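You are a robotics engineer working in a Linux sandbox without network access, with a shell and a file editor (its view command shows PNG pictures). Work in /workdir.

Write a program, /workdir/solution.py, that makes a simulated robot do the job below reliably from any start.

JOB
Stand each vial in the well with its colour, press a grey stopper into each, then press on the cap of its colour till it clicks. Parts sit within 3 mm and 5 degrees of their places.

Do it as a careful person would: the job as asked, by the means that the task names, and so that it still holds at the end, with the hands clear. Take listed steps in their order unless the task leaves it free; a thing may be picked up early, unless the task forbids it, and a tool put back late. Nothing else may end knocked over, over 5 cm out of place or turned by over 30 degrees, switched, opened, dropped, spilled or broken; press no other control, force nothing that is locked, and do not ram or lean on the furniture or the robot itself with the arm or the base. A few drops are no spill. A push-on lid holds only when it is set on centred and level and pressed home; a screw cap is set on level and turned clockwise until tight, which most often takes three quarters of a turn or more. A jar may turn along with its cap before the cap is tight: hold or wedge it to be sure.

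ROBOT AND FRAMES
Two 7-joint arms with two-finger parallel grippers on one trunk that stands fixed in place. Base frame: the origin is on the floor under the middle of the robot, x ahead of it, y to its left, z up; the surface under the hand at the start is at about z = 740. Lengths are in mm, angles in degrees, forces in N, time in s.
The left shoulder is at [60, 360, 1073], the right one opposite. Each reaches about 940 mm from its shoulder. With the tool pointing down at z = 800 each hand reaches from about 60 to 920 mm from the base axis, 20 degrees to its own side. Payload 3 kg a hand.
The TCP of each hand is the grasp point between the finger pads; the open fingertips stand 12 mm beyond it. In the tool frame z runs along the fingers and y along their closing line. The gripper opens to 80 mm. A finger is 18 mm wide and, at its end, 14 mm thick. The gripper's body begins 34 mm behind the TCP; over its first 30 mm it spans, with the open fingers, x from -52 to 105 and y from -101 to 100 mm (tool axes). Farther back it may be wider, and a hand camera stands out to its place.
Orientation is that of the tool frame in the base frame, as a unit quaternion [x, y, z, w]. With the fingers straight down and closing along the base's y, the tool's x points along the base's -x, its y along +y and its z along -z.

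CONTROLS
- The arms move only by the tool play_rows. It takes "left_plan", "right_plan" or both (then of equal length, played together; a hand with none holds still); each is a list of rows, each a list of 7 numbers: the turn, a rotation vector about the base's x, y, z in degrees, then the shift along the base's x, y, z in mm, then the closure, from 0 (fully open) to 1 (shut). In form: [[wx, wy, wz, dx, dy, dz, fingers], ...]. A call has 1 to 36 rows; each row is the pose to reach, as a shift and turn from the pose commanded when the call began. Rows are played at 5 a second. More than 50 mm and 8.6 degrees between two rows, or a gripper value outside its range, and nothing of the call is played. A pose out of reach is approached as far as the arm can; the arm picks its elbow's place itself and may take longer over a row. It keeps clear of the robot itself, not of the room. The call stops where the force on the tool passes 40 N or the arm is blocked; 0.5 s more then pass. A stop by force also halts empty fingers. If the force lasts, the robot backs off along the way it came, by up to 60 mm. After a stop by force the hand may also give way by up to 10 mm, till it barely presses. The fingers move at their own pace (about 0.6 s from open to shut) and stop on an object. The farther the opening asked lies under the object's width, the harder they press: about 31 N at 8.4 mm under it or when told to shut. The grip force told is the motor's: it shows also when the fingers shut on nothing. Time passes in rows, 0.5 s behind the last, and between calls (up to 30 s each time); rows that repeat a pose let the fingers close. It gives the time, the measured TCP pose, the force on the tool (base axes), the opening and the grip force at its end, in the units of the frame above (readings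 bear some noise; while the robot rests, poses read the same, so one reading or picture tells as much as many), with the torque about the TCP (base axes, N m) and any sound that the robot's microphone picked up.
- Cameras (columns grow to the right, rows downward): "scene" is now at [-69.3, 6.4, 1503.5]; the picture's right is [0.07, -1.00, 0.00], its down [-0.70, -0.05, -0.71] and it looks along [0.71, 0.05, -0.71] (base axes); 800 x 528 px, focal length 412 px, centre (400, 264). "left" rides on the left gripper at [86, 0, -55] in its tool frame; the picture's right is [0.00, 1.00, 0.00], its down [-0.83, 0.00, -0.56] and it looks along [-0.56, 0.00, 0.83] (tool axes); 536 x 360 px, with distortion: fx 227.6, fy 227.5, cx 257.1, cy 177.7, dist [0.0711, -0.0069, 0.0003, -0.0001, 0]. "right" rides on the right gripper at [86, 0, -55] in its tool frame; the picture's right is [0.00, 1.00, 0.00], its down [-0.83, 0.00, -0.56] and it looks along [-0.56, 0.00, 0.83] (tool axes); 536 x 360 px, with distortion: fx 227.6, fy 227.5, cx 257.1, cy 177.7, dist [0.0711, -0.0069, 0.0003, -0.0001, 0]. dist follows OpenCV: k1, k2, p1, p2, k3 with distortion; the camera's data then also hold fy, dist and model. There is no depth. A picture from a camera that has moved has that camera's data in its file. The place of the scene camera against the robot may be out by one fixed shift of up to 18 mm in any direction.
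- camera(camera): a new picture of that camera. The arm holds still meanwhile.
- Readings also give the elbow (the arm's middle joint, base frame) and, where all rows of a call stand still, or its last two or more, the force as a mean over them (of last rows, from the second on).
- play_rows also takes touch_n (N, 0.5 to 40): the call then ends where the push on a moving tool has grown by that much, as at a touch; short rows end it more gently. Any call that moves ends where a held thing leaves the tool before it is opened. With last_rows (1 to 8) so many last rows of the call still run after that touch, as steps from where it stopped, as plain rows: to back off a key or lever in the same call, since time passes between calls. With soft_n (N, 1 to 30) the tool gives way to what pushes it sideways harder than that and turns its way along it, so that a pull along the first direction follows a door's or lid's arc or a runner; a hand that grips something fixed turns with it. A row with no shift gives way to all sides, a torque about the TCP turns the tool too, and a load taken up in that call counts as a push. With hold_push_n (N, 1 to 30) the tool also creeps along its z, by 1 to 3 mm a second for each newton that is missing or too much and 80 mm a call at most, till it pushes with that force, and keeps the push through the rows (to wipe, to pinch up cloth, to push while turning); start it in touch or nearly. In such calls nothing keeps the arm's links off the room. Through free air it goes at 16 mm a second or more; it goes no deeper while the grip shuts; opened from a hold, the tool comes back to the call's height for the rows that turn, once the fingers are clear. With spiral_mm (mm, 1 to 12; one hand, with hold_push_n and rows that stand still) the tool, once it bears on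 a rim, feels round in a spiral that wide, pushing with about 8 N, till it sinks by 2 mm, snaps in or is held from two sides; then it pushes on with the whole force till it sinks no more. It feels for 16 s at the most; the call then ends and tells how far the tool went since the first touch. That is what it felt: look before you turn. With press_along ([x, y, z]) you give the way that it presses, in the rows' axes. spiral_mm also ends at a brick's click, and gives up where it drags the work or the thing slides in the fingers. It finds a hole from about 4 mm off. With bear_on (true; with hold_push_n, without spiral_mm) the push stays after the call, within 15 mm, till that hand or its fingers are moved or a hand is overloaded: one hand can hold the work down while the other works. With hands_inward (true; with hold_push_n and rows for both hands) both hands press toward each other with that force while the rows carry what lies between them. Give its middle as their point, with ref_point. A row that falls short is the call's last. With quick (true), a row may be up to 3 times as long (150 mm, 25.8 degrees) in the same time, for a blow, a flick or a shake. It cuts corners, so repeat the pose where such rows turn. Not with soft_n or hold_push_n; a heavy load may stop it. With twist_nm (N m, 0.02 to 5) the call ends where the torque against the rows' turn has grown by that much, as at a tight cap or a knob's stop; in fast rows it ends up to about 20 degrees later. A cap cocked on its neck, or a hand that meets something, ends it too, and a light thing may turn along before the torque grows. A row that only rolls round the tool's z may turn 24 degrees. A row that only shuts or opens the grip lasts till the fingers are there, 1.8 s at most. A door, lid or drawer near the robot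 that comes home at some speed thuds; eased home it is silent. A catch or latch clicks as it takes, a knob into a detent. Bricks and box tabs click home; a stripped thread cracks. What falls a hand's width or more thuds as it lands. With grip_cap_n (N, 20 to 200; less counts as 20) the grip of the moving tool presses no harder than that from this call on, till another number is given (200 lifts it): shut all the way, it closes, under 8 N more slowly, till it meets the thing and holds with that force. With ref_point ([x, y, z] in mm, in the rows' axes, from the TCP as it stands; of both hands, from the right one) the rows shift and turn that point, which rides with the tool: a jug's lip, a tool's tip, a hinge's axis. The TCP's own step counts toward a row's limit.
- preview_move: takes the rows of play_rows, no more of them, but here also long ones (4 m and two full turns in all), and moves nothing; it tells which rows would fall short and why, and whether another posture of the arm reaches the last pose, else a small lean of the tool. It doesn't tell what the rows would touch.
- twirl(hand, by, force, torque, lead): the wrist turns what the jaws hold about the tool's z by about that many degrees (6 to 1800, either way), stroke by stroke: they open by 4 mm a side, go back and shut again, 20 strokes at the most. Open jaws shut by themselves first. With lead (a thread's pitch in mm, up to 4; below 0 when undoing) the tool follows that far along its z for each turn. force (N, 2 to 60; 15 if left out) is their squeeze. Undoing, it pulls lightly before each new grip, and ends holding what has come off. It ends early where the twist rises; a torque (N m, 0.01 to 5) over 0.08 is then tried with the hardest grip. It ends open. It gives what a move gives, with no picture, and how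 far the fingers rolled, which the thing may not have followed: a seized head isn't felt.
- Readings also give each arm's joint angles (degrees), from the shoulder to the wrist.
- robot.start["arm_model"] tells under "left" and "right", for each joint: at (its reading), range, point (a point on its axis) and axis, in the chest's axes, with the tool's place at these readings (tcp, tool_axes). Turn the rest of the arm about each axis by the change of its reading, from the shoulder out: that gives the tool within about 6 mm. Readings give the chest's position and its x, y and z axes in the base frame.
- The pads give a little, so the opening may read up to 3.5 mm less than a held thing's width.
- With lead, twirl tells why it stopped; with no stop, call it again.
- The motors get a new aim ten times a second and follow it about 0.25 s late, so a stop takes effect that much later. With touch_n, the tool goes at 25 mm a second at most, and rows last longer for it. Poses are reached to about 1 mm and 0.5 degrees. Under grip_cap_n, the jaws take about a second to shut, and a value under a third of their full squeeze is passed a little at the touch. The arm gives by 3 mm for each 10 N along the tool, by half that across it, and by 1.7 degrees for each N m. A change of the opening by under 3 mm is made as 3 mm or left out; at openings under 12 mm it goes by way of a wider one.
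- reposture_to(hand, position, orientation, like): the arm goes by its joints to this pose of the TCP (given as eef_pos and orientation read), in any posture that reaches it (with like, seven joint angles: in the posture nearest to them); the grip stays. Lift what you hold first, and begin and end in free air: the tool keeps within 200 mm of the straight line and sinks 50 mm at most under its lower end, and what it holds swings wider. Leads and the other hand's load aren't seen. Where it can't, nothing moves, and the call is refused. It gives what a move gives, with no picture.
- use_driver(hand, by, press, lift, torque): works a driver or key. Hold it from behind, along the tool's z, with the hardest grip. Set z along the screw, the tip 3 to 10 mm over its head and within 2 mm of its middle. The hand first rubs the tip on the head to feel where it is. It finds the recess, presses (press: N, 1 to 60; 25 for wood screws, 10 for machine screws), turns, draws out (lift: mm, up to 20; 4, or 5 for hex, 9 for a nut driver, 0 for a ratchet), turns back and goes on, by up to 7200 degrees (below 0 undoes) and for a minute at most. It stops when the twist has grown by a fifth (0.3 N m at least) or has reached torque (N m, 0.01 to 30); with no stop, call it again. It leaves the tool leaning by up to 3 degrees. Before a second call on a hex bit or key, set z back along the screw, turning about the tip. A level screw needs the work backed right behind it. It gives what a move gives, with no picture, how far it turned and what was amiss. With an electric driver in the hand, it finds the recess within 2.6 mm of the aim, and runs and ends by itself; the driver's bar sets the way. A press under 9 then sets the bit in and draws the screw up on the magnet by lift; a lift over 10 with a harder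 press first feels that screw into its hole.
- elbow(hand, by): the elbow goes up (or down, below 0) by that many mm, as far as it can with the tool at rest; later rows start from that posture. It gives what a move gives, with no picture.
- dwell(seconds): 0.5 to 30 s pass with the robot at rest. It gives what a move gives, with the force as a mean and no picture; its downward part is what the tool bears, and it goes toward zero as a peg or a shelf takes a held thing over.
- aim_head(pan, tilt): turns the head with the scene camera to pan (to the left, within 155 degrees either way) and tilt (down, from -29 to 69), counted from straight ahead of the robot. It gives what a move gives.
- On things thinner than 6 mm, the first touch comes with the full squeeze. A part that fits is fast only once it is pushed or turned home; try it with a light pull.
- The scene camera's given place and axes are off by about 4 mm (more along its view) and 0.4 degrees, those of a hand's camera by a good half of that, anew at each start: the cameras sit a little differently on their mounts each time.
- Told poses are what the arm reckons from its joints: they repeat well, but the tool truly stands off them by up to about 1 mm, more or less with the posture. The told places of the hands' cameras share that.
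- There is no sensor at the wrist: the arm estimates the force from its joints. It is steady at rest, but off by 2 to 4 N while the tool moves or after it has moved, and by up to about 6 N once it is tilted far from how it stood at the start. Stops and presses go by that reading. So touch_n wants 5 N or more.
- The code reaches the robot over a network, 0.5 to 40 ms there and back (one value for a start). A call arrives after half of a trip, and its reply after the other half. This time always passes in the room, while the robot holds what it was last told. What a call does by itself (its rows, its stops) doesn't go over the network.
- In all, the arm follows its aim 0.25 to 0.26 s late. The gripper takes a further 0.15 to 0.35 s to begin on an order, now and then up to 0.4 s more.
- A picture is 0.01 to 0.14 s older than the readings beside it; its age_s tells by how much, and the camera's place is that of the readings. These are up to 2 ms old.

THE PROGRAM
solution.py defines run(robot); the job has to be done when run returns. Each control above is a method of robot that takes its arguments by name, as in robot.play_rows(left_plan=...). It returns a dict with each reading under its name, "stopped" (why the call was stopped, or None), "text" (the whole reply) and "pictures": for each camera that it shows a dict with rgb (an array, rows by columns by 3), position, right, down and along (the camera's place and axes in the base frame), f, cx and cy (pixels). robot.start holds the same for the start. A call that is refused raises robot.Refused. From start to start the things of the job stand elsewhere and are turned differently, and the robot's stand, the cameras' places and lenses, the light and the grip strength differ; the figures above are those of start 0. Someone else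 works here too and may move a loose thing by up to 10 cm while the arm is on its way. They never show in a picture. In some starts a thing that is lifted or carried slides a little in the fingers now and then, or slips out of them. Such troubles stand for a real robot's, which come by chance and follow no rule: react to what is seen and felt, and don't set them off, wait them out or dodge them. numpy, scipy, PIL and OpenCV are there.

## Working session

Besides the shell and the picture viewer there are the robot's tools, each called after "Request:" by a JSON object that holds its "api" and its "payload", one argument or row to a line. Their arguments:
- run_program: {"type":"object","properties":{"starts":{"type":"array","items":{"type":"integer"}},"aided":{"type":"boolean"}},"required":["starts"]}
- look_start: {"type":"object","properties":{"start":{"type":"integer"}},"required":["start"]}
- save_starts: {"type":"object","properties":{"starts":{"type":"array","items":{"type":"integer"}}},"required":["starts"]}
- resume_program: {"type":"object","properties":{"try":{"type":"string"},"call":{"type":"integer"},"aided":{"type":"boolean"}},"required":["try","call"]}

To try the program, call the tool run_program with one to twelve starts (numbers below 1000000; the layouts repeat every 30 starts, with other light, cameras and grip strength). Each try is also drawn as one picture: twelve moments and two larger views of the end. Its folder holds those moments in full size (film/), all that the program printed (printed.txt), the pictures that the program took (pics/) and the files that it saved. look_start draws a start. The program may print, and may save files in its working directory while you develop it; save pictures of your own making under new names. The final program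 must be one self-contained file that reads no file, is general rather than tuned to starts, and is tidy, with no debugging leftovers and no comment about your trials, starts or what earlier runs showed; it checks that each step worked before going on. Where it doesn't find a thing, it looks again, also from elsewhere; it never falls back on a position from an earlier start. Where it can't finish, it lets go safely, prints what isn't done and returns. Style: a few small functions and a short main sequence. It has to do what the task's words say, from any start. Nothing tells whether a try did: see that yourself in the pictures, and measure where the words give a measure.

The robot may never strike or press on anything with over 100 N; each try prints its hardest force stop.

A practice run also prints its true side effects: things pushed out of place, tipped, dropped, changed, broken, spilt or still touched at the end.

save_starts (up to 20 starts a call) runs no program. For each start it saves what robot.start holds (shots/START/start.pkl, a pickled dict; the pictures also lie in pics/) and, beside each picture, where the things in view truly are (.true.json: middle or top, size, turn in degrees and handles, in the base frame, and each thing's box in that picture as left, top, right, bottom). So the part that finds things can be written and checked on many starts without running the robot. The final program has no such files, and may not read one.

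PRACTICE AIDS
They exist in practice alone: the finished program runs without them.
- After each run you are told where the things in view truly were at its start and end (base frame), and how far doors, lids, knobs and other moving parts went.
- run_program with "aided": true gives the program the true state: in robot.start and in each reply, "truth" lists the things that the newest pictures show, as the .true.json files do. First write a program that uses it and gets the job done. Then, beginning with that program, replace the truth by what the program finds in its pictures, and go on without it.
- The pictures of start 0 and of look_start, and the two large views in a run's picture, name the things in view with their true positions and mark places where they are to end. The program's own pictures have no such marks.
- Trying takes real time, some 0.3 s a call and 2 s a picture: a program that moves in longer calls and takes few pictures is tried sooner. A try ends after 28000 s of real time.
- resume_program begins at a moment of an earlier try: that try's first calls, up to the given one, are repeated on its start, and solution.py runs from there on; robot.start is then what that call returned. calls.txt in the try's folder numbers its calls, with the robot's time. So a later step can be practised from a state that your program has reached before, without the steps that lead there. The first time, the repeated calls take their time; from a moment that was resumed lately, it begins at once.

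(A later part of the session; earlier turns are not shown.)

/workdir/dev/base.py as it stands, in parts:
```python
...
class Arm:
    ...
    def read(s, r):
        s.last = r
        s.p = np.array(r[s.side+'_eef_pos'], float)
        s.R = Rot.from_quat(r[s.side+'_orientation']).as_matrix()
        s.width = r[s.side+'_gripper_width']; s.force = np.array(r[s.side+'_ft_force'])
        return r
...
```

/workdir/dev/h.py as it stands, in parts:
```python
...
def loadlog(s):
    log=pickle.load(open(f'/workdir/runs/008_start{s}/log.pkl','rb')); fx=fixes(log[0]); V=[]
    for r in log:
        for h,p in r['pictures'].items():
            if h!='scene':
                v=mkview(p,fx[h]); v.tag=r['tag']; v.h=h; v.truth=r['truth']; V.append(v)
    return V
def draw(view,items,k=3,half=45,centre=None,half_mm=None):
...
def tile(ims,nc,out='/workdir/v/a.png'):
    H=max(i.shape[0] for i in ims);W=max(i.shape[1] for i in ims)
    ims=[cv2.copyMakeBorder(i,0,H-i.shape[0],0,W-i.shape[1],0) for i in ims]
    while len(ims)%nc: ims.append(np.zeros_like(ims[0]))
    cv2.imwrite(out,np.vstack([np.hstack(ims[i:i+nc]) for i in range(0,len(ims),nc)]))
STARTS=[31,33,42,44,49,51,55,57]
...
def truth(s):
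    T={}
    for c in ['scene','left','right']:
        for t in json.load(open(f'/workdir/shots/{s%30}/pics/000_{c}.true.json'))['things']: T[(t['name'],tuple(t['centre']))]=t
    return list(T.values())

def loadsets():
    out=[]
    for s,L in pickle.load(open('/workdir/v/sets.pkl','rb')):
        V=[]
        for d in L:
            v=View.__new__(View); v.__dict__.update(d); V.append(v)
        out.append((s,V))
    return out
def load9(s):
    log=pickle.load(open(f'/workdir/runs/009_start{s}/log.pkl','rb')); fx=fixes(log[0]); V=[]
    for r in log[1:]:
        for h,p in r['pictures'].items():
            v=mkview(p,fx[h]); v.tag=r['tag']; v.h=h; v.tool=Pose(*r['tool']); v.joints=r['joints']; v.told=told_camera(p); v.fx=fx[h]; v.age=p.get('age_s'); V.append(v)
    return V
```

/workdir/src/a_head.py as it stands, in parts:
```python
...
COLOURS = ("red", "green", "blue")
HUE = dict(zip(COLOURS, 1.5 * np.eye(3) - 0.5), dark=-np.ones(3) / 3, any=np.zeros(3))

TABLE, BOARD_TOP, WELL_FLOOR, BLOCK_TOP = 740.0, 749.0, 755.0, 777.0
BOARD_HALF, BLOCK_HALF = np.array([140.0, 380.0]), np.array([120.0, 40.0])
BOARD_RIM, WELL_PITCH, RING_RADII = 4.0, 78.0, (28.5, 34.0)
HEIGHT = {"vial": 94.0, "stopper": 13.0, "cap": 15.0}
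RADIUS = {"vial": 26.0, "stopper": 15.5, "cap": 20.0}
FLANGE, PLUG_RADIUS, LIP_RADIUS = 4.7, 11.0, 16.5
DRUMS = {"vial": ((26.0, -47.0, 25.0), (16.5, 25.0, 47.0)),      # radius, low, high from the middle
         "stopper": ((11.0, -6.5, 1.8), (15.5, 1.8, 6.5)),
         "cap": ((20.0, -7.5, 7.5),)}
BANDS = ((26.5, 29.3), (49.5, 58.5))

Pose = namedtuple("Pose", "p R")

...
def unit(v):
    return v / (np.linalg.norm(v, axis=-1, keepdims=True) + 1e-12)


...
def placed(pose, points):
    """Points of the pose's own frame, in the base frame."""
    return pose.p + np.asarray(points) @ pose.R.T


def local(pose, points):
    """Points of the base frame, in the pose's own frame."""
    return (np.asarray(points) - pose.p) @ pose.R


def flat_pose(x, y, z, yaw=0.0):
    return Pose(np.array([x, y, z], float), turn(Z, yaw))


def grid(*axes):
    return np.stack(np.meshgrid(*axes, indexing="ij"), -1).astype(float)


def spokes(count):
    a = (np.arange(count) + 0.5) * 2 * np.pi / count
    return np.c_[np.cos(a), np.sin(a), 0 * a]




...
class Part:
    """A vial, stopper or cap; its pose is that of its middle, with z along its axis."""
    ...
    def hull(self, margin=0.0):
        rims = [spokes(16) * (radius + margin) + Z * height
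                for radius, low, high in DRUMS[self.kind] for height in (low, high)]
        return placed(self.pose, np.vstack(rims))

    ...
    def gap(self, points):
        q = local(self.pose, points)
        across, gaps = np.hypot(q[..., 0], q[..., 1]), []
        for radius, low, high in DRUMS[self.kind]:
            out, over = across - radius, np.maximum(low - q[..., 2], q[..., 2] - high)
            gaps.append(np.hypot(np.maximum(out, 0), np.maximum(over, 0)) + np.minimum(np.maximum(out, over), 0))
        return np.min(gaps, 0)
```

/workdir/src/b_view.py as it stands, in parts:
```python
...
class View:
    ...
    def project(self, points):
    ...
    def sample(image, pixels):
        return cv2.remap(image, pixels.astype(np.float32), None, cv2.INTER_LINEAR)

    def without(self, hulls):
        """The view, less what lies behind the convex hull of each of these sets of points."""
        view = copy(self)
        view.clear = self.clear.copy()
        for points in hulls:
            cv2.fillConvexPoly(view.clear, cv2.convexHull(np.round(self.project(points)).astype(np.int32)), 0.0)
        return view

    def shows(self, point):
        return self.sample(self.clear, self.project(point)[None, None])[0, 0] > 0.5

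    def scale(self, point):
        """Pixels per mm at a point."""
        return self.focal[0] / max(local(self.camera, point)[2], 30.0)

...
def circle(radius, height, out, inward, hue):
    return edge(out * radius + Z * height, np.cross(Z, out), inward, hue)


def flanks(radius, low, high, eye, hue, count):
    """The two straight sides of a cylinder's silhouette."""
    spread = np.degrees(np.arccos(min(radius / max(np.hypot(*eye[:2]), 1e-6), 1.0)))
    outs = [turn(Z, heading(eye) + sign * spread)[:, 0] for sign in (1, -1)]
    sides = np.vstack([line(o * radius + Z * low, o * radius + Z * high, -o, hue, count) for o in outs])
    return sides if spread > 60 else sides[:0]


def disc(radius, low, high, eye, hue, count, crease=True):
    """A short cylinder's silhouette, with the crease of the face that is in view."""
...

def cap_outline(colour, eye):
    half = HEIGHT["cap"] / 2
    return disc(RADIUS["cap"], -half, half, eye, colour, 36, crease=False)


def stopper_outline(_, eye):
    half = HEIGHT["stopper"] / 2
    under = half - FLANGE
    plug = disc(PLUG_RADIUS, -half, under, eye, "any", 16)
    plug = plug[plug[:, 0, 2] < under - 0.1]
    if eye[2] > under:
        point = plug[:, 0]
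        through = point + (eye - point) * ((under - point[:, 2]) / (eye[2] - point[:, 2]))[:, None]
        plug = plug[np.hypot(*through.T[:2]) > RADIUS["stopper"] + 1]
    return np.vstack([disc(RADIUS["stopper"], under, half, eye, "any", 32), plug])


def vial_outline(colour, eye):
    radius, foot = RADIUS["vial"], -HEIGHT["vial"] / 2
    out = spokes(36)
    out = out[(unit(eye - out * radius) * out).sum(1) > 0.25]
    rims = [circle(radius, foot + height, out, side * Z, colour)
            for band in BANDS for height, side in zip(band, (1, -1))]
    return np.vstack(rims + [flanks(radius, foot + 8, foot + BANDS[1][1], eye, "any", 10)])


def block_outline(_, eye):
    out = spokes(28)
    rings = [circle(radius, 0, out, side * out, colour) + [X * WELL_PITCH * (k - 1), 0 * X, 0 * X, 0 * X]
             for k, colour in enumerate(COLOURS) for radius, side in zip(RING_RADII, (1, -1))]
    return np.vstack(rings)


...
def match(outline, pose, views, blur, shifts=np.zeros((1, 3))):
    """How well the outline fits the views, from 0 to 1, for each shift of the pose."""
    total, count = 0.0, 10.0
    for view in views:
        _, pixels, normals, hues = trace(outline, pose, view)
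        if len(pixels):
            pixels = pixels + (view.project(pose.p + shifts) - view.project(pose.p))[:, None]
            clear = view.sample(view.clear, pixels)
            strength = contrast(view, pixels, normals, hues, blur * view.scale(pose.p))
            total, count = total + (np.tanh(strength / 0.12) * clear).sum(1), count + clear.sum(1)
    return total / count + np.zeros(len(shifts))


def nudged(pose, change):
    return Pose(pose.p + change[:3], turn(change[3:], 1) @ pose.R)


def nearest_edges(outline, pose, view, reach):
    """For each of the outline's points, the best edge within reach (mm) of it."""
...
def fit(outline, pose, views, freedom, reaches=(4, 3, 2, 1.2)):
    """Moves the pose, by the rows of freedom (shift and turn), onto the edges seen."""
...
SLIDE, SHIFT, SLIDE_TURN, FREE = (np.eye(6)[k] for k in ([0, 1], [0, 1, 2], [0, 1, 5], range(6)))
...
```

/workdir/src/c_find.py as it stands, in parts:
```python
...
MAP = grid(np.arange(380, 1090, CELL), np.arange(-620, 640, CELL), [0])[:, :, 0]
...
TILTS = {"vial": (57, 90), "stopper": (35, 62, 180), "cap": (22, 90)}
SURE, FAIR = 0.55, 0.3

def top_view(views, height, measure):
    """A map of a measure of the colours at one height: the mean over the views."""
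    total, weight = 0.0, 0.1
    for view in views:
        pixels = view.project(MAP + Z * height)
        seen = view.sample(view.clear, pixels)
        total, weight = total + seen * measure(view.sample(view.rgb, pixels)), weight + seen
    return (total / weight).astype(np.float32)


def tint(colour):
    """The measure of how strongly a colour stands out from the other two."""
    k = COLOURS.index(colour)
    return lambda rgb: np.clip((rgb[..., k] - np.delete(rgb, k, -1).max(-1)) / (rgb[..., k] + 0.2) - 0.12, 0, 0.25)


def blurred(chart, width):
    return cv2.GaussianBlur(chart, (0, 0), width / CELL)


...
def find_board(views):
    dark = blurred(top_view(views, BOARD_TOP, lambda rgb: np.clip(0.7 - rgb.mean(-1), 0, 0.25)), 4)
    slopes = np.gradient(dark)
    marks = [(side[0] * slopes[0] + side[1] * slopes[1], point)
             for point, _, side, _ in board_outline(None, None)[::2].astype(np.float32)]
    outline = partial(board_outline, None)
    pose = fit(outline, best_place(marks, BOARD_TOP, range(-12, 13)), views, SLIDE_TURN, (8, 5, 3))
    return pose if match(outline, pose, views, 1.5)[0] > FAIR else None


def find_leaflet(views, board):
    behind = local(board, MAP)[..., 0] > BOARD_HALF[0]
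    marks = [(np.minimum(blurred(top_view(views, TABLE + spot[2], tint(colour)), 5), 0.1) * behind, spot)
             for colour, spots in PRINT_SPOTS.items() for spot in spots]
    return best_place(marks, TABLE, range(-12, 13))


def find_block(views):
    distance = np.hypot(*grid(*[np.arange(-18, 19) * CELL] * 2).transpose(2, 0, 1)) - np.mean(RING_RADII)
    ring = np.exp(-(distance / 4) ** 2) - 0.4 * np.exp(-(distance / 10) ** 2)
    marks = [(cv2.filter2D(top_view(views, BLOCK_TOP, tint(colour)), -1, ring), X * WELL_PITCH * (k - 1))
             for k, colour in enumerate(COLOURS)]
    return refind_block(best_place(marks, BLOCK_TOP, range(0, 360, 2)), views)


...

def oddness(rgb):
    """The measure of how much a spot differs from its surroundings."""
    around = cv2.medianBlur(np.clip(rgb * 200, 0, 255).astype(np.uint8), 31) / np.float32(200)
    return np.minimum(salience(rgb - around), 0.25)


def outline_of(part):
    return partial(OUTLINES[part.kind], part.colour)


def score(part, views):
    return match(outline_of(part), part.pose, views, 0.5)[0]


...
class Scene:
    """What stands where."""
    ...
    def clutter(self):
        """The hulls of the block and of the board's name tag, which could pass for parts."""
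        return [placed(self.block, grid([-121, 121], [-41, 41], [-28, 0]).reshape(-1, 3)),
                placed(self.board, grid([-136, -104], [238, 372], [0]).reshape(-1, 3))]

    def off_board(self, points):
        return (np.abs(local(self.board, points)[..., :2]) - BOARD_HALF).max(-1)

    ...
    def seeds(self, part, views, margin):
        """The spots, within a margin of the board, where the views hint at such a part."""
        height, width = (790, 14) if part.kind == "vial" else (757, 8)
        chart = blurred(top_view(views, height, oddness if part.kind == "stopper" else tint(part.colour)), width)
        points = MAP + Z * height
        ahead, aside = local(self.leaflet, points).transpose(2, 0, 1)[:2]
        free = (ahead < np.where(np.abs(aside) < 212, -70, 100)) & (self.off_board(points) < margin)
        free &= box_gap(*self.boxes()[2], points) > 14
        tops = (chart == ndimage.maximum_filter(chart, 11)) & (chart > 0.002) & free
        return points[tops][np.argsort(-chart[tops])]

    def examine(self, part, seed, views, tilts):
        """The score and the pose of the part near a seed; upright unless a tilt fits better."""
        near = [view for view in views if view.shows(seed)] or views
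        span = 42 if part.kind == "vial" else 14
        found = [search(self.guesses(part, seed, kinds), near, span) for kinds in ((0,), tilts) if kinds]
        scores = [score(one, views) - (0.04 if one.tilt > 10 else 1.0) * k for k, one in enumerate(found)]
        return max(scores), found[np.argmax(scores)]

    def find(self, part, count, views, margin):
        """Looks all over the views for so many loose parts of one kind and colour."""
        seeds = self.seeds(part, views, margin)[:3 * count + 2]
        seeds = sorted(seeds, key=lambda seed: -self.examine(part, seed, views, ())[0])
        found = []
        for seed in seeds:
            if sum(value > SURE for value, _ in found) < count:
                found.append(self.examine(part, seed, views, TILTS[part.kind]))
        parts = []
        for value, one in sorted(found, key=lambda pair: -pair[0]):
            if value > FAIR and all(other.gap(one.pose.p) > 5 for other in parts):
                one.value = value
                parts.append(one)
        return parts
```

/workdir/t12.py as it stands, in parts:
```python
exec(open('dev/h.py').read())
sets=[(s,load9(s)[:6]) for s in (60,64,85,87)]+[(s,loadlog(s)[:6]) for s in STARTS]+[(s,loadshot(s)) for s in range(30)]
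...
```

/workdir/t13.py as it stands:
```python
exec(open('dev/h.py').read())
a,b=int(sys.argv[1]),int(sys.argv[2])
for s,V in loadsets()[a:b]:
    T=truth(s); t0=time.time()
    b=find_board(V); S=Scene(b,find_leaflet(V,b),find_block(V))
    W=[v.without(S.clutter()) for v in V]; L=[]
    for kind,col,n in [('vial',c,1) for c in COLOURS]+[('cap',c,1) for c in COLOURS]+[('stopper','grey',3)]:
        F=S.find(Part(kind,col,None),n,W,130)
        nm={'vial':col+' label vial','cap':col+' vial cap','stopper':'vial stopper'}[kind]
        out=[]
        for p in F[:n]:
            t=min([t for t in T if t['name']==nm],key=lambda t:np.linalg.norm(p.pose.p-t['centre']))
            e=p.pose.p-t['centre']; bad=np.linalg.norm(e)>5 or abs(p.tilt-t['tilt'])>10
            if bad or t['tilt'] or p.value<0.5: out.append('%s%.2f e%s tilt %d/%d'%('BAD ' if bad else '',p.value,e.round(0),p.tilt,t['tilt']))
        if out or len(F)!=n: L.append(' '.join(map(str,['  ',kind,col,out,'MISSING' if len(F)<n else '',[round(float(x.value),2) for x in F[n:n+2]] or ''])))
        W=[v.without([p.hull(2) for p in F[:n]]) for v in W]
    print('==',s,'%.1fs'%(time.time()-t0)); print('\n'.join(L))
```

```bash
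cd /workdir; cat > t19.py <<'E'
exec(open('dev/h.py').read())
ims=[]; crops=[]
for s,V in [x for x in loadsets() if x[0] in (85,87,42,49)]:
    T=truth(s)
    b=find_board(V); S=Scene(b,find_leaflet(V,b),find_block(V))
    W=[v.without(S.clutter()) for v in V]
    for kind,col,n in [('vial',c,1) for c in COLOURS]+[('cap',c,1) for c in COLOURS]:
        F=S.find(Part(kind,col,None),n,W,130); W=[v.without([p.hull(2) for p in F[:n]]) for v in W]
    ch=top_view(W,757,oddness)
    im=cv2.cvtColor(np.clip(ch*1000,0,255).astype(np.uint8),cv2.COLOR_GRAY2BGR)
    for k,q in enumerate(S.seeds(Part('stopper','grey',None),W,130)[:11]):
        cv2.putText(im,str(k),(int((q[1]+620)/CELL)+6,int((q[0]-380)/CELL)),0,.4,(0,255,255))
    for t in T:
        if t['name']=='vial stopper':
            c=np.array(t['centre']); cv2.circle(im,(int((c[1]+620)/CELL),int((c[0]-380)/CELL)),9,(0,0,255))
            if t['tilt']:
                sc,p=S.examine(Part('stopper','grey',None),c,W,TILTS['stopper']); print(s,sc,p.pose.p-c,p.tilt,t['tilt'])
                crops+=[draw(v,[(outline_of(p),p.pose)],k=4,half=21,half_mm=30) for v in W if v.shows(c)][:3]
    ims.append(im)
tile(ims,2,'v/b.png'); tile(crops,6,'v/c.png')
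a,b=cv2.imread('v/b.png'),cv2.imread('v/c.png'); cv2.imwrite('v/a.png',np.vstack([a,b]))
E
python t19.py
```

```text
85 0.4794021463394165 [ 0.23 -0.59 -0.93] 62.261469318904325 62
87 0.45688154458999636 [-1.29  0.2  -0.35] 64.56168327748257 64
42 0.4597568726539612 [-1.3  -0.3   0.18] 36.004092079107195 39
49 0.5974630331993103 [-1.02  2.28 -0.84] 23.78796728163918 33
49 0.3581997072696686 [-0.96  1.69 -0.48] 41.45722834708694 39
```

View /workdir/v/a.png

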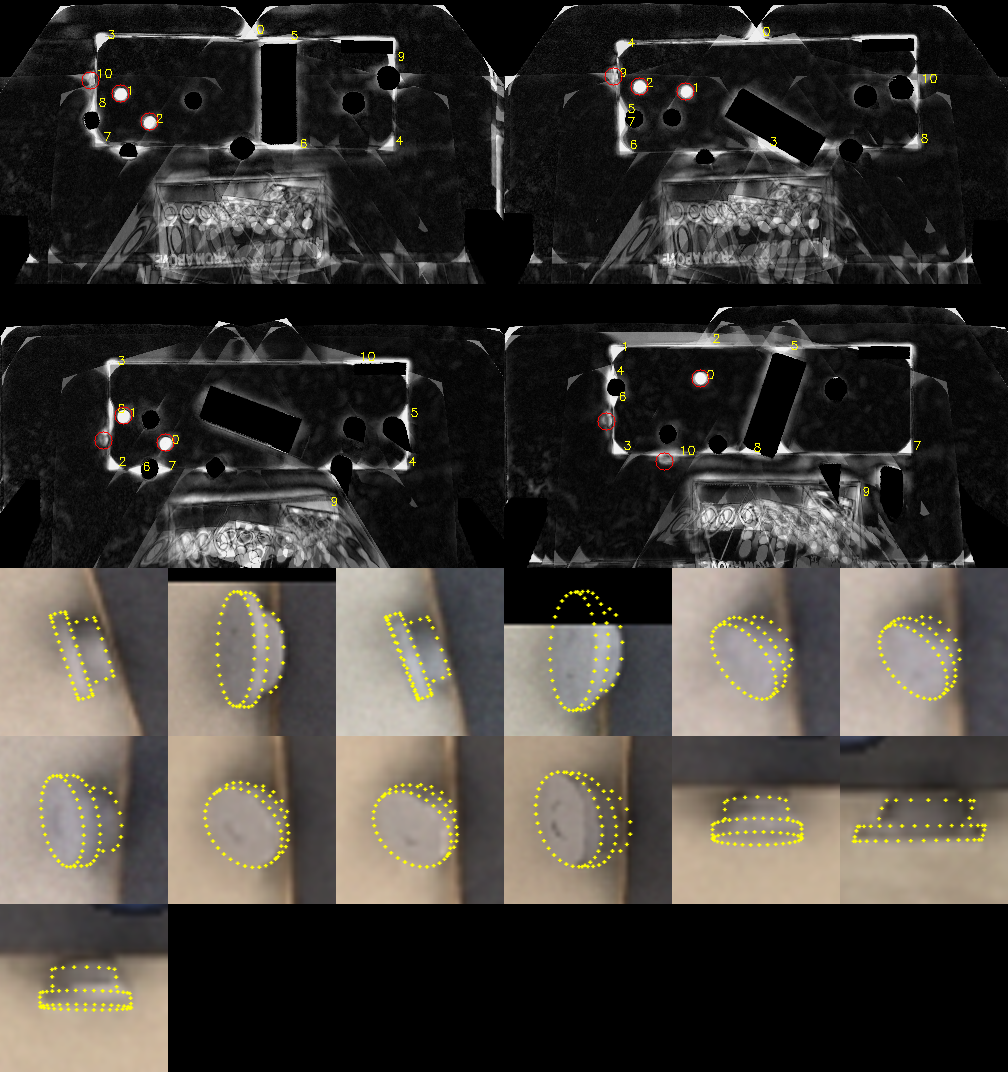

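```bash
cd /workdir; python - <<'E'
s=open('src/c_find.py').read()
s=s.replace("seen * measure(view.sample(view.rgb, pixels)), weight + seen","seen * measure(view.sample(view.rgb, pixels), seen), weight + seen")
s=s.replace("return lambda rgb: np.clip((rgb","return lambda rgb, _: np.clip((rgb").replace("lambda rgb: np.clip(0.7","lambda rgb, _: np.clip(0.7")
a=s.index("def oddness"); b=s.index("def outline_of")
s=s[:a]+'''def greyness(on_board, rgb, seen):
    """The measure of grey things: lighter than the board, less warm than the table."""
    light, cool = np.log(rgb.mean(-1) + 0.05), np.log((rgb[..., 2] + 0.05) / (rgb[..., 0] + 0.05))
    total = 0.0
    for region, shade in ((on_board, 0.5 * light), (~on_board, 2 * cool)):
        around = blurred(shade * seen * region, 30) / (blurred(seen * region, 30) + 1e-3)
        total = total + region * np.clip(shade - around - 0.02, 0, 0.25)
    return total


'''+s[b:]
s=s.replace('''        height, width = (790, 14) if part.kind == "vial" else (757, 8)
        chart = blurred(top_view(views, height, oddness if part.kind == "stopper" else tint(part.colour)), width)
''','''        height, width = {"vial": (790, 14), "stopper": (BOARD_TOP, 8), "cap": (757, 8)}[part.kind]
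        if part.kind == "stopper":
            views = [view.without(self.board_sides()) for view in views]
        measure = partial(greyness, self.off_board(MAP) < 0) if part.kind == "stopper" else tint(part.colour)
        chart = blurred(top_view(views, height, measure), width)
''')
s=s.replace('''    def off_board(''','''    def board_sides(self):
        corners = np.array([[1, 1, 0], [-1, 1, 0], [-1, -1, 0], [1, -1, 0]])
        rings = [corners * [*(BOARD_HALF + more), 0] - Z * down for more, down in ((-7, 0), (2, 0), (2, 9))]
        return [placed(self.board, np.vstack([ring[[k - 1, k]] for ring in rings])) for k in range(4)]

    def leaflet_hull(self):
        return placed(self.leaflet, [[x, y, z] for x, z in ((-100, 0), (54, 265), (97, 0)) for y in (-214, 214)])

    def off_board(''')
s=s.replace("        return points[tops][np.argsort(-chart[tops])]","        self.last=np.sort(chart[tops])[::-1][:6]\n        return points[tops][np.argsort(-chart[tops])]")
open('src/c_find.py','w').write(s)
s=open('src/b_view.py').read()
s=s.replace('''            clear = view.sample(view.clear, pixels)
''','''            clear = view.sample(view.clear, pixels) * min(view.scale(pose.p), 1.0) ** 2
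''').replace("total, count = 0.0, 10.0","total, count = 0.0, 5.0")
open('src/b_view.py','w').write(s)
s=open('t13.py').read()
s=s.replace("[('vial',c,1) for c in COLOURS]+[('cap',c,1) for c in COLOURS]","[('cap',c,1) for c in COLOURS]+[('vial',c,1) for c in COLOURS]")
s=s.replace("F=S.find(Part(kind,col,None),n,W,130)","F=S.find(Part(kind,col,None),n,W if kind=='vial' else [v.without([S.leaflet_hull()]) for v in W],130)")
s=s.replace("if bad or t['tilt'] or p.value<0.5","if bad or p.value<0.5").replace("or ''])))","or '',(S.last*100).round(1)])))").replace("if out or len(F)!=n","if out or len(F)!=n or kind=='stopper'")
open('t13.py','w').write(s)
E
python t13.py 0 6 > v/o1 & python t13.py 6 12 > v/o2; wait; cat v/o1 v/o2
```

```text
== 60 8.3s
   stopper grey []   [19.6 17.5 12.2  5.1  4.   3.9]
== 64 8.4s
   vial red []  [0.32] [7.2 0.9 0.8 0.7 0.7 0.7]
   vial green [] MISSING  [0.8 0.4]
   stopper grey []   [19.3 14.5 12.9  5.4  5.2  5.1]
== 85 9.6s
   vial red ['0.49 e[1. 1. 0.] tilt 0/0']  [0.39] [6.9 1.  0.9 0.8 0.7 0.6]
   vial blue ['0.45 e[1. 1. 0.] tilt 0/0']   [3.1 0.5]
   stopper grey ['BAD 0.60 e[-215.  259.    2.] tilt 68/0']  [0.53, 0.49] [19.6 17.1 10.1  3.1  2.7  2.7]
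== 87 9.8s
   vial red ['0.49 e[1. 1. 0.] tilt 0/0']   [5.3]
   stopper grey ['BAD 0.58 e[-134.  183.    3.] tilt 68/0']  [0.43, 0.37] [19.5 17.5  8.7  4.4  4.   4. ]
== 31 8.6s
   stopper grey []   [20.5 18.5 13.   5.2  5.1  4.7]
== 33 7.6s
   stopper grey []   [20.4 20.1 13.1  5.   4.2  4. ]
== 42 15.2s
   vial red ['0.46 e[2. 0. 0.] tilt 0/0']   [5.2 2.  0.4]
   stopper grey ['BAD 0.51 e[-189.  495.    8.] tilt 62/0']  [0.44, 0.43] [20.8 18.2 12.   5.2  4.5  4.3]
== 44 15.9s
   vial red ['0.49 e[ 3. -1.  0.] tilt 0/0']   [7.6 0.7 0.5 0.3 0.2 0.2]
   stopper grey ['BAD 0.35 e[ 15. 424.   0.] tilt 39/0']  [0.34, 0.31] [19.  18.4  9.   5.3  5.1  5.1]
== 49 15.8s
   vial green ['0.40 e[-0.  0.  0.] tilt 0/0']   [1.4 0.4]
   stopper grey ['0.38 e[-1.  1. -1.] tilt 40/39']  [0.37, 0.31] [18.5 14.9 12.1  4.2  3.6  3.5]
== 51 7.4s
   stopper grey []   [18.1 17.4 14.1  5.6  5.5  5.3]
== 55 9.4s
   stopper grey ['BAD 0.41 e[-211.  270.   10.] tilt 76/0']  [0.39, 0.36] [20.5 19.7 11.   2.9  2.5  2.3]
== 57 10.8s
   stopper grey []  [0.49, 0.48] [20.2 19.2  9.5  4.1  3.9  3.5]
```

```bash
cd /workdir; cat > t19.py <<'E'
exec(open('dev/h.py').read())
crops=[]
for s,V in [x for x in loadsets() if x[0] in (64,85)]:
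    T=truth(s)
    b=find_board(V); S=Scene(b,find_leaflet(V,b),find_block(V))
    W=[v.without(S.clutter()) for v in V]
    for t in T:
        if t['name']==('green label vial' if s==64 else 'blue label vial'):
            c=np.array(t['centre']); P=Part('vial',t['name'].split()[0],None)
            sc,p=S.examine(P,c,W,TILTS['vial']); print(s,sc,p.pose.p-c,p.tilt,t['tilt'],S.seeds(P,W,130)[:3],S.off_board(c),[round(score(p,[v]),2) for v in W])
            crops+=[draw(v,[(outline_of(p),p.pose)],k=4,half=31,half_mm=80) for v in W if v.h=='left']
tile(crops,6)
E
python t19.py
```

```text
64 0.3477213594554464 [ 0.5  -0.34 -0.19] 92.9340879129243 92 [[765.  -65.  790. ]
 [887.5 277.5 790. ]
 [892.5  -2.5 790. ]] 73.14999243830712 [np.float64(0.29), np.float64(0.24), np.float64(0.4), np.float64(0.0), np.float64(0.31), np.float64(0.24)]
85 0.4476175910739209 [0.87 1.22 0.  ] 0.00011459665254114654 0 [[ 670.  -380.   790. ]
 [ 562.5  352.5  790. ]
 [ 852.5  -57.5  790. ]] -21.415273439398845 [np.float64(0.61), np.float64(0.0), np.float64(0.0), np.float64(0.0), np.float64(0.18), np.float64(0.0)]
```

View /workdir/v/a.png

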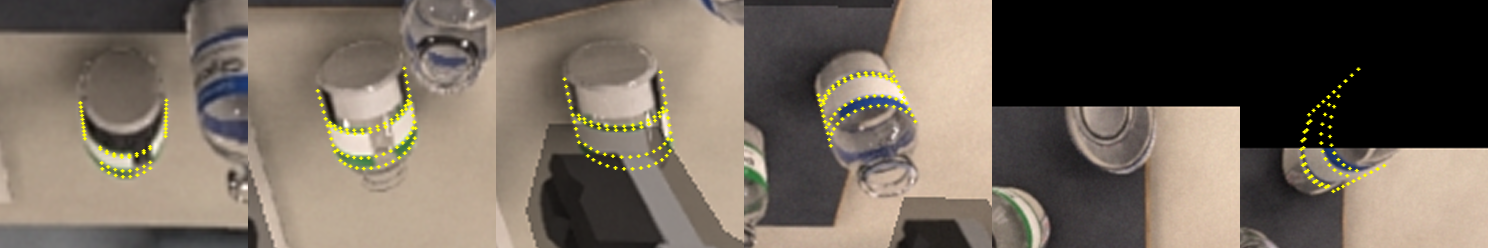

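```bash
cd /workdir; python - <<'E'
s=open('src/b_view.py').read()
s=s.replace('''    return np.vstack(rims + [flanks(radius, foot + 8, foot + BANDS[1][1], eye, "any", 10)])
''','''    rims.append(flanks(radius, foot + 8, foot + BANDS[1][1], eye, "any", 10))
    if eye[2] < foot:
        rims.append(circle(radius - FR, foot + FH, spokes(20), -spokes(20), "any"))
    elif LIP:
        rims.append(disc(LIP[0], -foot - LIP[1], -foot - LIP[2], eye, "any", 20, crease=False))
    return np.vstack(rims)
''').replace("def vial_outline","LIP=(16.3,7,1); FR,FH=1,1\ndef vial_outline")
open('src/b_view.py','w').write(s)
s=open('src/a_head.py').read()
s=s.replace("1.5 * np.eye(3) - 0.5","2.1 * np.eye(3) - 0.7")
open('src/a_head.py','w').write(s)
E
cat > t15.py <<'E'
exec(open('dev/h.py').read())
D=[]
for s in STARTS:
    V=loadlog(s); T=truth(s); seen=set()
    for v in V[6:]:
        if v.tag in seen or 'label' not in v.tag: continue
        seen.add(v.tag)
        c=np.array(eval(v.tag[v.tag.index('['):])); col=v.tag.split()[1]
        t=[t for t in T if t['name']==col+' label vial'][0]
        if t['tilt'] or (s,col)==(44,'red'): continue
        D.append((Part('vial',col,flat_pose(*c)),[w for w in V[6:] if w.tag==v.tag]))
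def ev(tag,o):
    E=[];sc=[]
    for p,vs in D:
        f=[fit(o(p),p.pose,[w],SLIDE,(3,2,1.2,1)) for w in vs]; d=(f[0].p-f[1].p)[:2]
        E.append([-d[1]/1.14,d[0]/1.14]); sc.append(match(o(p),f[0],vs[:1],.5)[0])
    E=np.array(E); print(tag,'f,l mean',E.mean(0),'sd',E.std(0),'score',np.mean(sc).round(2))
LIP=None; ev('none',outline_of)
for LIP in [(16.3,7,1),(16,7,1),(16,6.5,1.5),(15.6,7,1),(16.6,7,1),(16,8,0)]:
    ev(LIP,outline_of)
    ev('   lip only',lambda p:lambda eye:disc(LIP[0],47-LIP[1],47-LIP[2],eye,'any',36,crease=False))
E
python t15.py
```

```text
none f,l mean [1.38 0.2 ] sd [0.32 0.18] score 0.77
(16.3, 7, 1) f,l mean [1.3  0.18] sd [0.33 0.2 ] score 0.7
   lip only f,l mean [0.69 0.08] sd [0.64 0.69] score 0.45
(16, 7, 1) f,l mean [1.31 0.16] sd [0.33 0.19] score 0.71
   lip only f,l mean [0.95 0.03] sd [0.51 0.56] score 0.47
(16, 6.5, 1.5) f,l mean [1.33 0.14] sd [0.35 0.19] score 0.73
   lip only f,l mean [1.17 0.38] sd [0.61 0.67] score 0.51
(15.6, 7, 1) f,l mean [1.33 0.17] sd [0.33 0.18] score 0.71
   lip only f,l mean [1.12 0.2 ] sd [0.64 0.41] score 0.49
(16.6, 7, 1) f,l mean [1.3  0.18] sd [0.34 0.23] score 0.69
   lip only f,l mean [ 0.51 -0.2 ] sd [0.86 0.67] score 0.41
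(16, 8, 0) f,l mean [1.28 0.21] sd [0.38 0.24] score 0.68
   lip only f,l mean [-0.26  0.2 ] sd [0.76 0.89] score 0.38
```

```bash
cd /workdir; cat > dev/cal.py <<'E'
def calibrate(make,theta,D,its=5,reach=1.5):
    """D: list of (colour,pose,views,freedom)"""
    theta=np.array(theta,float); D=[list(d) for d in D]
    for it in range(its):
        H=np.zeros((len(theta),)*2); g=np.zeros(len(theta)); rs=[]
        for d in D:
            col,pose,vs,fr=d; o=partial(make,theta,col)
            pose=d[1]=fit(o,pose,vs,fr,(2,1.5,1.2)); J=[];K=[];M=[];W=[]
            for v in vs:
                pts,found,n,w=nearest_edges(o,pose,v,reach)
                if not len(pts): continue
                eye=local(pose,v.camera.p)
                miss=lambda P,ps:((v.project(placed(ps,P))-found)*n).sum(1)
                m=miss(pts,pose)
                try: k=np.array([miss(make(theta+1e-3*e,col,eye)[:,0],pose)-m for e in np.eye(len(theta))]).T/1e-3
                except ValueError: continue
                K.append(k); J.append(np.array([miss(pts,nudged(pose,.01*f))-m for f in fr]).T/.01); M.append(m); W.append(w/(1+(m/.6)**2))
            if not J: continue
            J,K,M,W=np.vstack(J),np.vstack(K),np.concatenate(M),np.concatenate(W)
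            P=np.linalg.inv((J.T*W)@J+.01*np.eye(J.shape[1])); KJ=(K.T*W)@J
            H+=(K.T*W)@K-KJ@P@KJ.T; g+=(K.T*W)@M-KJ@P@((J.T*W)@M); rs.append(np.sqrt((W*M*M).sum()/W.sum()))
        theta-=np.linalg.solve(H+.5*np.eye(len(theta)),g)
    print('theta',theta,'sd',0.4*np.sqrt(np.diag(np.linalg.inv(H+1e-3*np.eye(len(theta))))),'rms',np.mean(rs).round(2),len(D))
    return theta
E
cat > t20.py <<'E'
exec(open('dev/h.py').read()); exec(open('dev/cal.py').read())
DV,DC,DS,DB=[],[],[],[]
for s in STARTS+[60,64,85,87]:
    V=loadlog(s) if s<60 else load9(s); T=truth(s); blk=find_block(V[:6])
    for h in ('left','right'):
        vs=[v for v in V if v.h==h]
        DB.append((None,blk,[v for v in vs if v.scale(blk.p)>.7 and v.shows(blk.p)],SLIDE_TURN))
        for t in T:
            if t['tilt'] or s==44: continue
            c=np.array(t['centre']); near=[v for v in vs if v.shows(c) and v.scale(c)>0.8]
            if len(near)<2: continue
            col=t['name'].split()[0]
            if 'label' in t['name']: DV.append((col,flat_pose(*c[:2],796),near,SLIDE))
            elif t['name'].endswith('cap'): DC.append((col,flat_pose(*c[:2],756.5),near,SLIDE))
            elif 'stopper' in t['name']: DS.append((col,flat_pose(*c[:2],755.5),near,SLIDE))
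pickle.dump([[(a,tuple(b),[v.__dict__ for v in c],d) for a,b,c,d in X_] for X_ in (DV,DC,DS)],open('v/cal.pkl','wb'))
def vial(t,col,eye):
    out=spokes(36); out=out[(unit(eye-out*26)*out).sum(1)>0.25]
    return np.vstack([circle(t[4],-47+h,out,sd*Z,col) for h,sd in zip(t[:4],(1,-1,1,-1))]+[flanks(t[5],-39,-47+24,eye,'any',6),flanks(t[4],-47+30,-47+58,eye,'any',8),disc(t[6],t[7]-47,t[8]-47,eye,'any',20,crease=False)])
calibrate(vial,[26.5,29.3,49.5,58.5,26,26,16,87.5,92.5],DV,8)
calibrate(lambda t,c,e:disc(t[0],t[1],t[2],e,c,36,crease=False),[20,-7.5,7.5],DC)
calibrate(lambda t,c,e:disc(t[0],t[1],t[2],e,'any',36),[15.5,1.8,6.5],DS)
def block(t,c,e):
    out=spokes(28)
    return np.vstack([circle(r,t[3],out,sd*out,col)+[X*t[2]*(k-1),0*X,0*X,0*X] for k,col in enumerate(COLOURS) for r,sd in zip(t[:2],(1,-1))])
calibrate(block,[28.5,34,78,0],[d for d in DB if d[2]])
E
python t20.py
```

```text
theta [27.69 32.81 51.15 60.62 26.15 25.83 15.87 88.42 93.15] sd [0.04 0.04 0.03 0.03 0.01 0.01 0.02 0.04 0.03] rms 0.4 27
theta [19.45 -7.39  5.78] sd [0.01 0.04 0.03] rms 0.29 21
theta [15.45  2.24  5.56] sd [0.01 0.04 0.02] rms 0.37 17
theta [28.91 33.89 77.98 -0.25] sd [0.01 0.01 0.01 0.01] rms 0.27 22
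```

```bash
cd /workdir; python - <<'E'
s=open('src/b_view.py').read()
a=s.index("def cap_outline"); b=s.index("def block_outline")
s=s[:a]+'''def cap_outline(colour, eye):
    return disc(*CAP_SIDE, eye, colour, 36, crease=False)


def stopper_outline(_, eye):
    radius, under, _ = FLANGE
    plug = disc(*DRUMS["stopper"][0], eye, "any", 16)
    plug = plug[plug[:, 0, 2] < under - 1]
    if eye[2] > under:
        point = plug[:, 0]
        through = point + (eye - point) * ((under - point[:, 2]) / (eye[2] - point[:, 2]))[:, None]
        plug = plug[np.hypot(*through.T[:2]) > radius + 1]
    return np.vstack([disc(*FLANGE, eye, "any", 32), plug])


def vial_outline(colour, eye):
    radius, foot, _ = DRUMS["vial"][0]
    out = spokes(36)
    out = out[(unit(eye - out * radius) * out).sum(1) > 0.25]
    rims = [circle(radius + 0.15, height, out, side * Z, colour)
            for band in BANDS for height, side in zip(band, (1, -1))]
    end = (circle(radius - 1, foot + 1, spokes(20), -spokes(20), "any") if eye[2] < foot
           else disc(*LIP, eye, "any", 20, crease=False))
    return np.vstack(rims + [flanks(radius, foot + 8, BANDS[1][1], eye, "any", 10), end])


'''+s[b:]
open('src/b_view.py','w').write(s)
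s=open('src/a_head.py').read()
a=s.index("TABLE, BOARD_TOP"); b=s.index("Pose = namedtuple")
s=s[:a]+'''TABLE, BOARD_TOP, WELL_FLOOR, BLOCK_TOP = 740.0, 749.0, 755.0, 777.0
BOARD_HALF, BLOCK_HALF = np.array([140.0, 380.0]), np.array([120.0, 40.0])
BOARD_RIM, WELL_PITCH, RING_RADII = 4.0, 78.0, (28.9, 33.9)

# The parts' shapes, as (radius, low, high) along the axis, counted from the middle.
DRUMS = {"vial": ((26.0, -47.0, 25.0), (16.0, 25.0, 47.0)),
         "stopper": ((11.0, -6.5, 2.0), (15.5, 2.0, 6.0)),
         "cap": ((20.0, -7.5, 7.5),)}
LIP, FLANGE, CAP_SIDE = (15.9, 41.4, 46.1), (15.45, 2.2, 5.6), (19.5, -7.4, 5.9)
BANDS = ((-18.8, -14.7), (4.2, 13.6))

'''+s[b:]
open('src/a_head.py','w').write(s)
s=open('src/c_find.py').read()
s=s.replace("        self.last=np.sort(chart[tops])[::-1][:6]\n        return points[tops][np.argsort(-chart[tops])]","""        order = np.argsort(-chart[tops])
        return list(zip(points[tops][order], np.minimum(chart[tops][order] / clear, 1.0)))""")
s=s.replace('''height, width = {"vial": (790, 14), "stopper": (BOARD_TOP, 8), "cap": (757, 8)}[part.kind]''','''height, width, clear = SEEDS[part.kind]''')
s=s.replace("SURE, FAIR =",'''SEEDS = {"vial": (790, 14, 0.003), "stopper": (BOARD_TOP, 8, 0.09), "cap": (757, 8, 0.05)}
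SURE, FAIR =''').replace("(chart > 0.002)","(chart > clear / 2)")
a=s.index("        seeds = self.seeds(part, views, margin)")
s=s[:a]+'''        seeds = self.seeds(part, views, margin)[:2 * count + 4]
        found = []
        for seed, strength in seeds:
            if sum(value > SURE for value, _ in found) < count:
                value, one = self.examine(part, seed, views, TILTS[part.kind])
                found.append((value * strength ** 2, one))
        parts = []
        for value, one in sorted(found, key=lambda pair: -pair[0]):
            if value > FAIR and all(other.gap(one.pose.p) > 5 for other in parts):
                one.value = value
                parts.append(one)
        return parts
'''
s=s.replace("grid([-121, 121], [-41, 41], [-28, 0])","grid([-123, 123], [-43, 43], [-28, 1])")
open('src/c_find.py','w').write(s)
s=open('t13.py').read()
s=s.replace(",(S.last*100).round(1)","").replace(" or kind=='stopper'","").replace("p.value<0.5","p.value<0.45").replace("abs(p.tilt-t['tilt'])>10","abs(p.tilt-t['tilt'])>7").replace("print('\\n'.join(L))","L and print('\\n'.join(L))")
open('t13.py','w').write(s)
E
python t13.py 0 6 > v/o1 & python t13.py 6 12 > v/o2; wait; cat v/o1 v/o2
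```

```text
== 60 7.9s
== 64 8.5s
   vial green ['0.40 e[-1. -0. -0.] tilt 91/92']  
== 85 7.2s
== 87 7.9s
   stopper grey ['0.40 e[-1.  0. -0.] tilt 61/64']  
== 31 8.6s
== 33 7.7s
== 42 8.9s
== 44 11.8s
   stopper grey ['BAD 0.35 e[ 2. -0. -8.] tilt 38/62']  
== 49 8.9s
   stopper grey ['BAD 0.55 e[-3.  3.  4.] tilt 30/33', '0.36 e[-1.  2.  0.] tilt 38/39']  
== 51 7.7s
   stopper grey ['BAD 0.65 e[ 0.  0. -2.] tilt 33/42']  
== 55 8.4s
   stopper grey ['BAD 0.38 e[ 1. -7. -6.] tilt 0/62']  
== 57 8.2s
```

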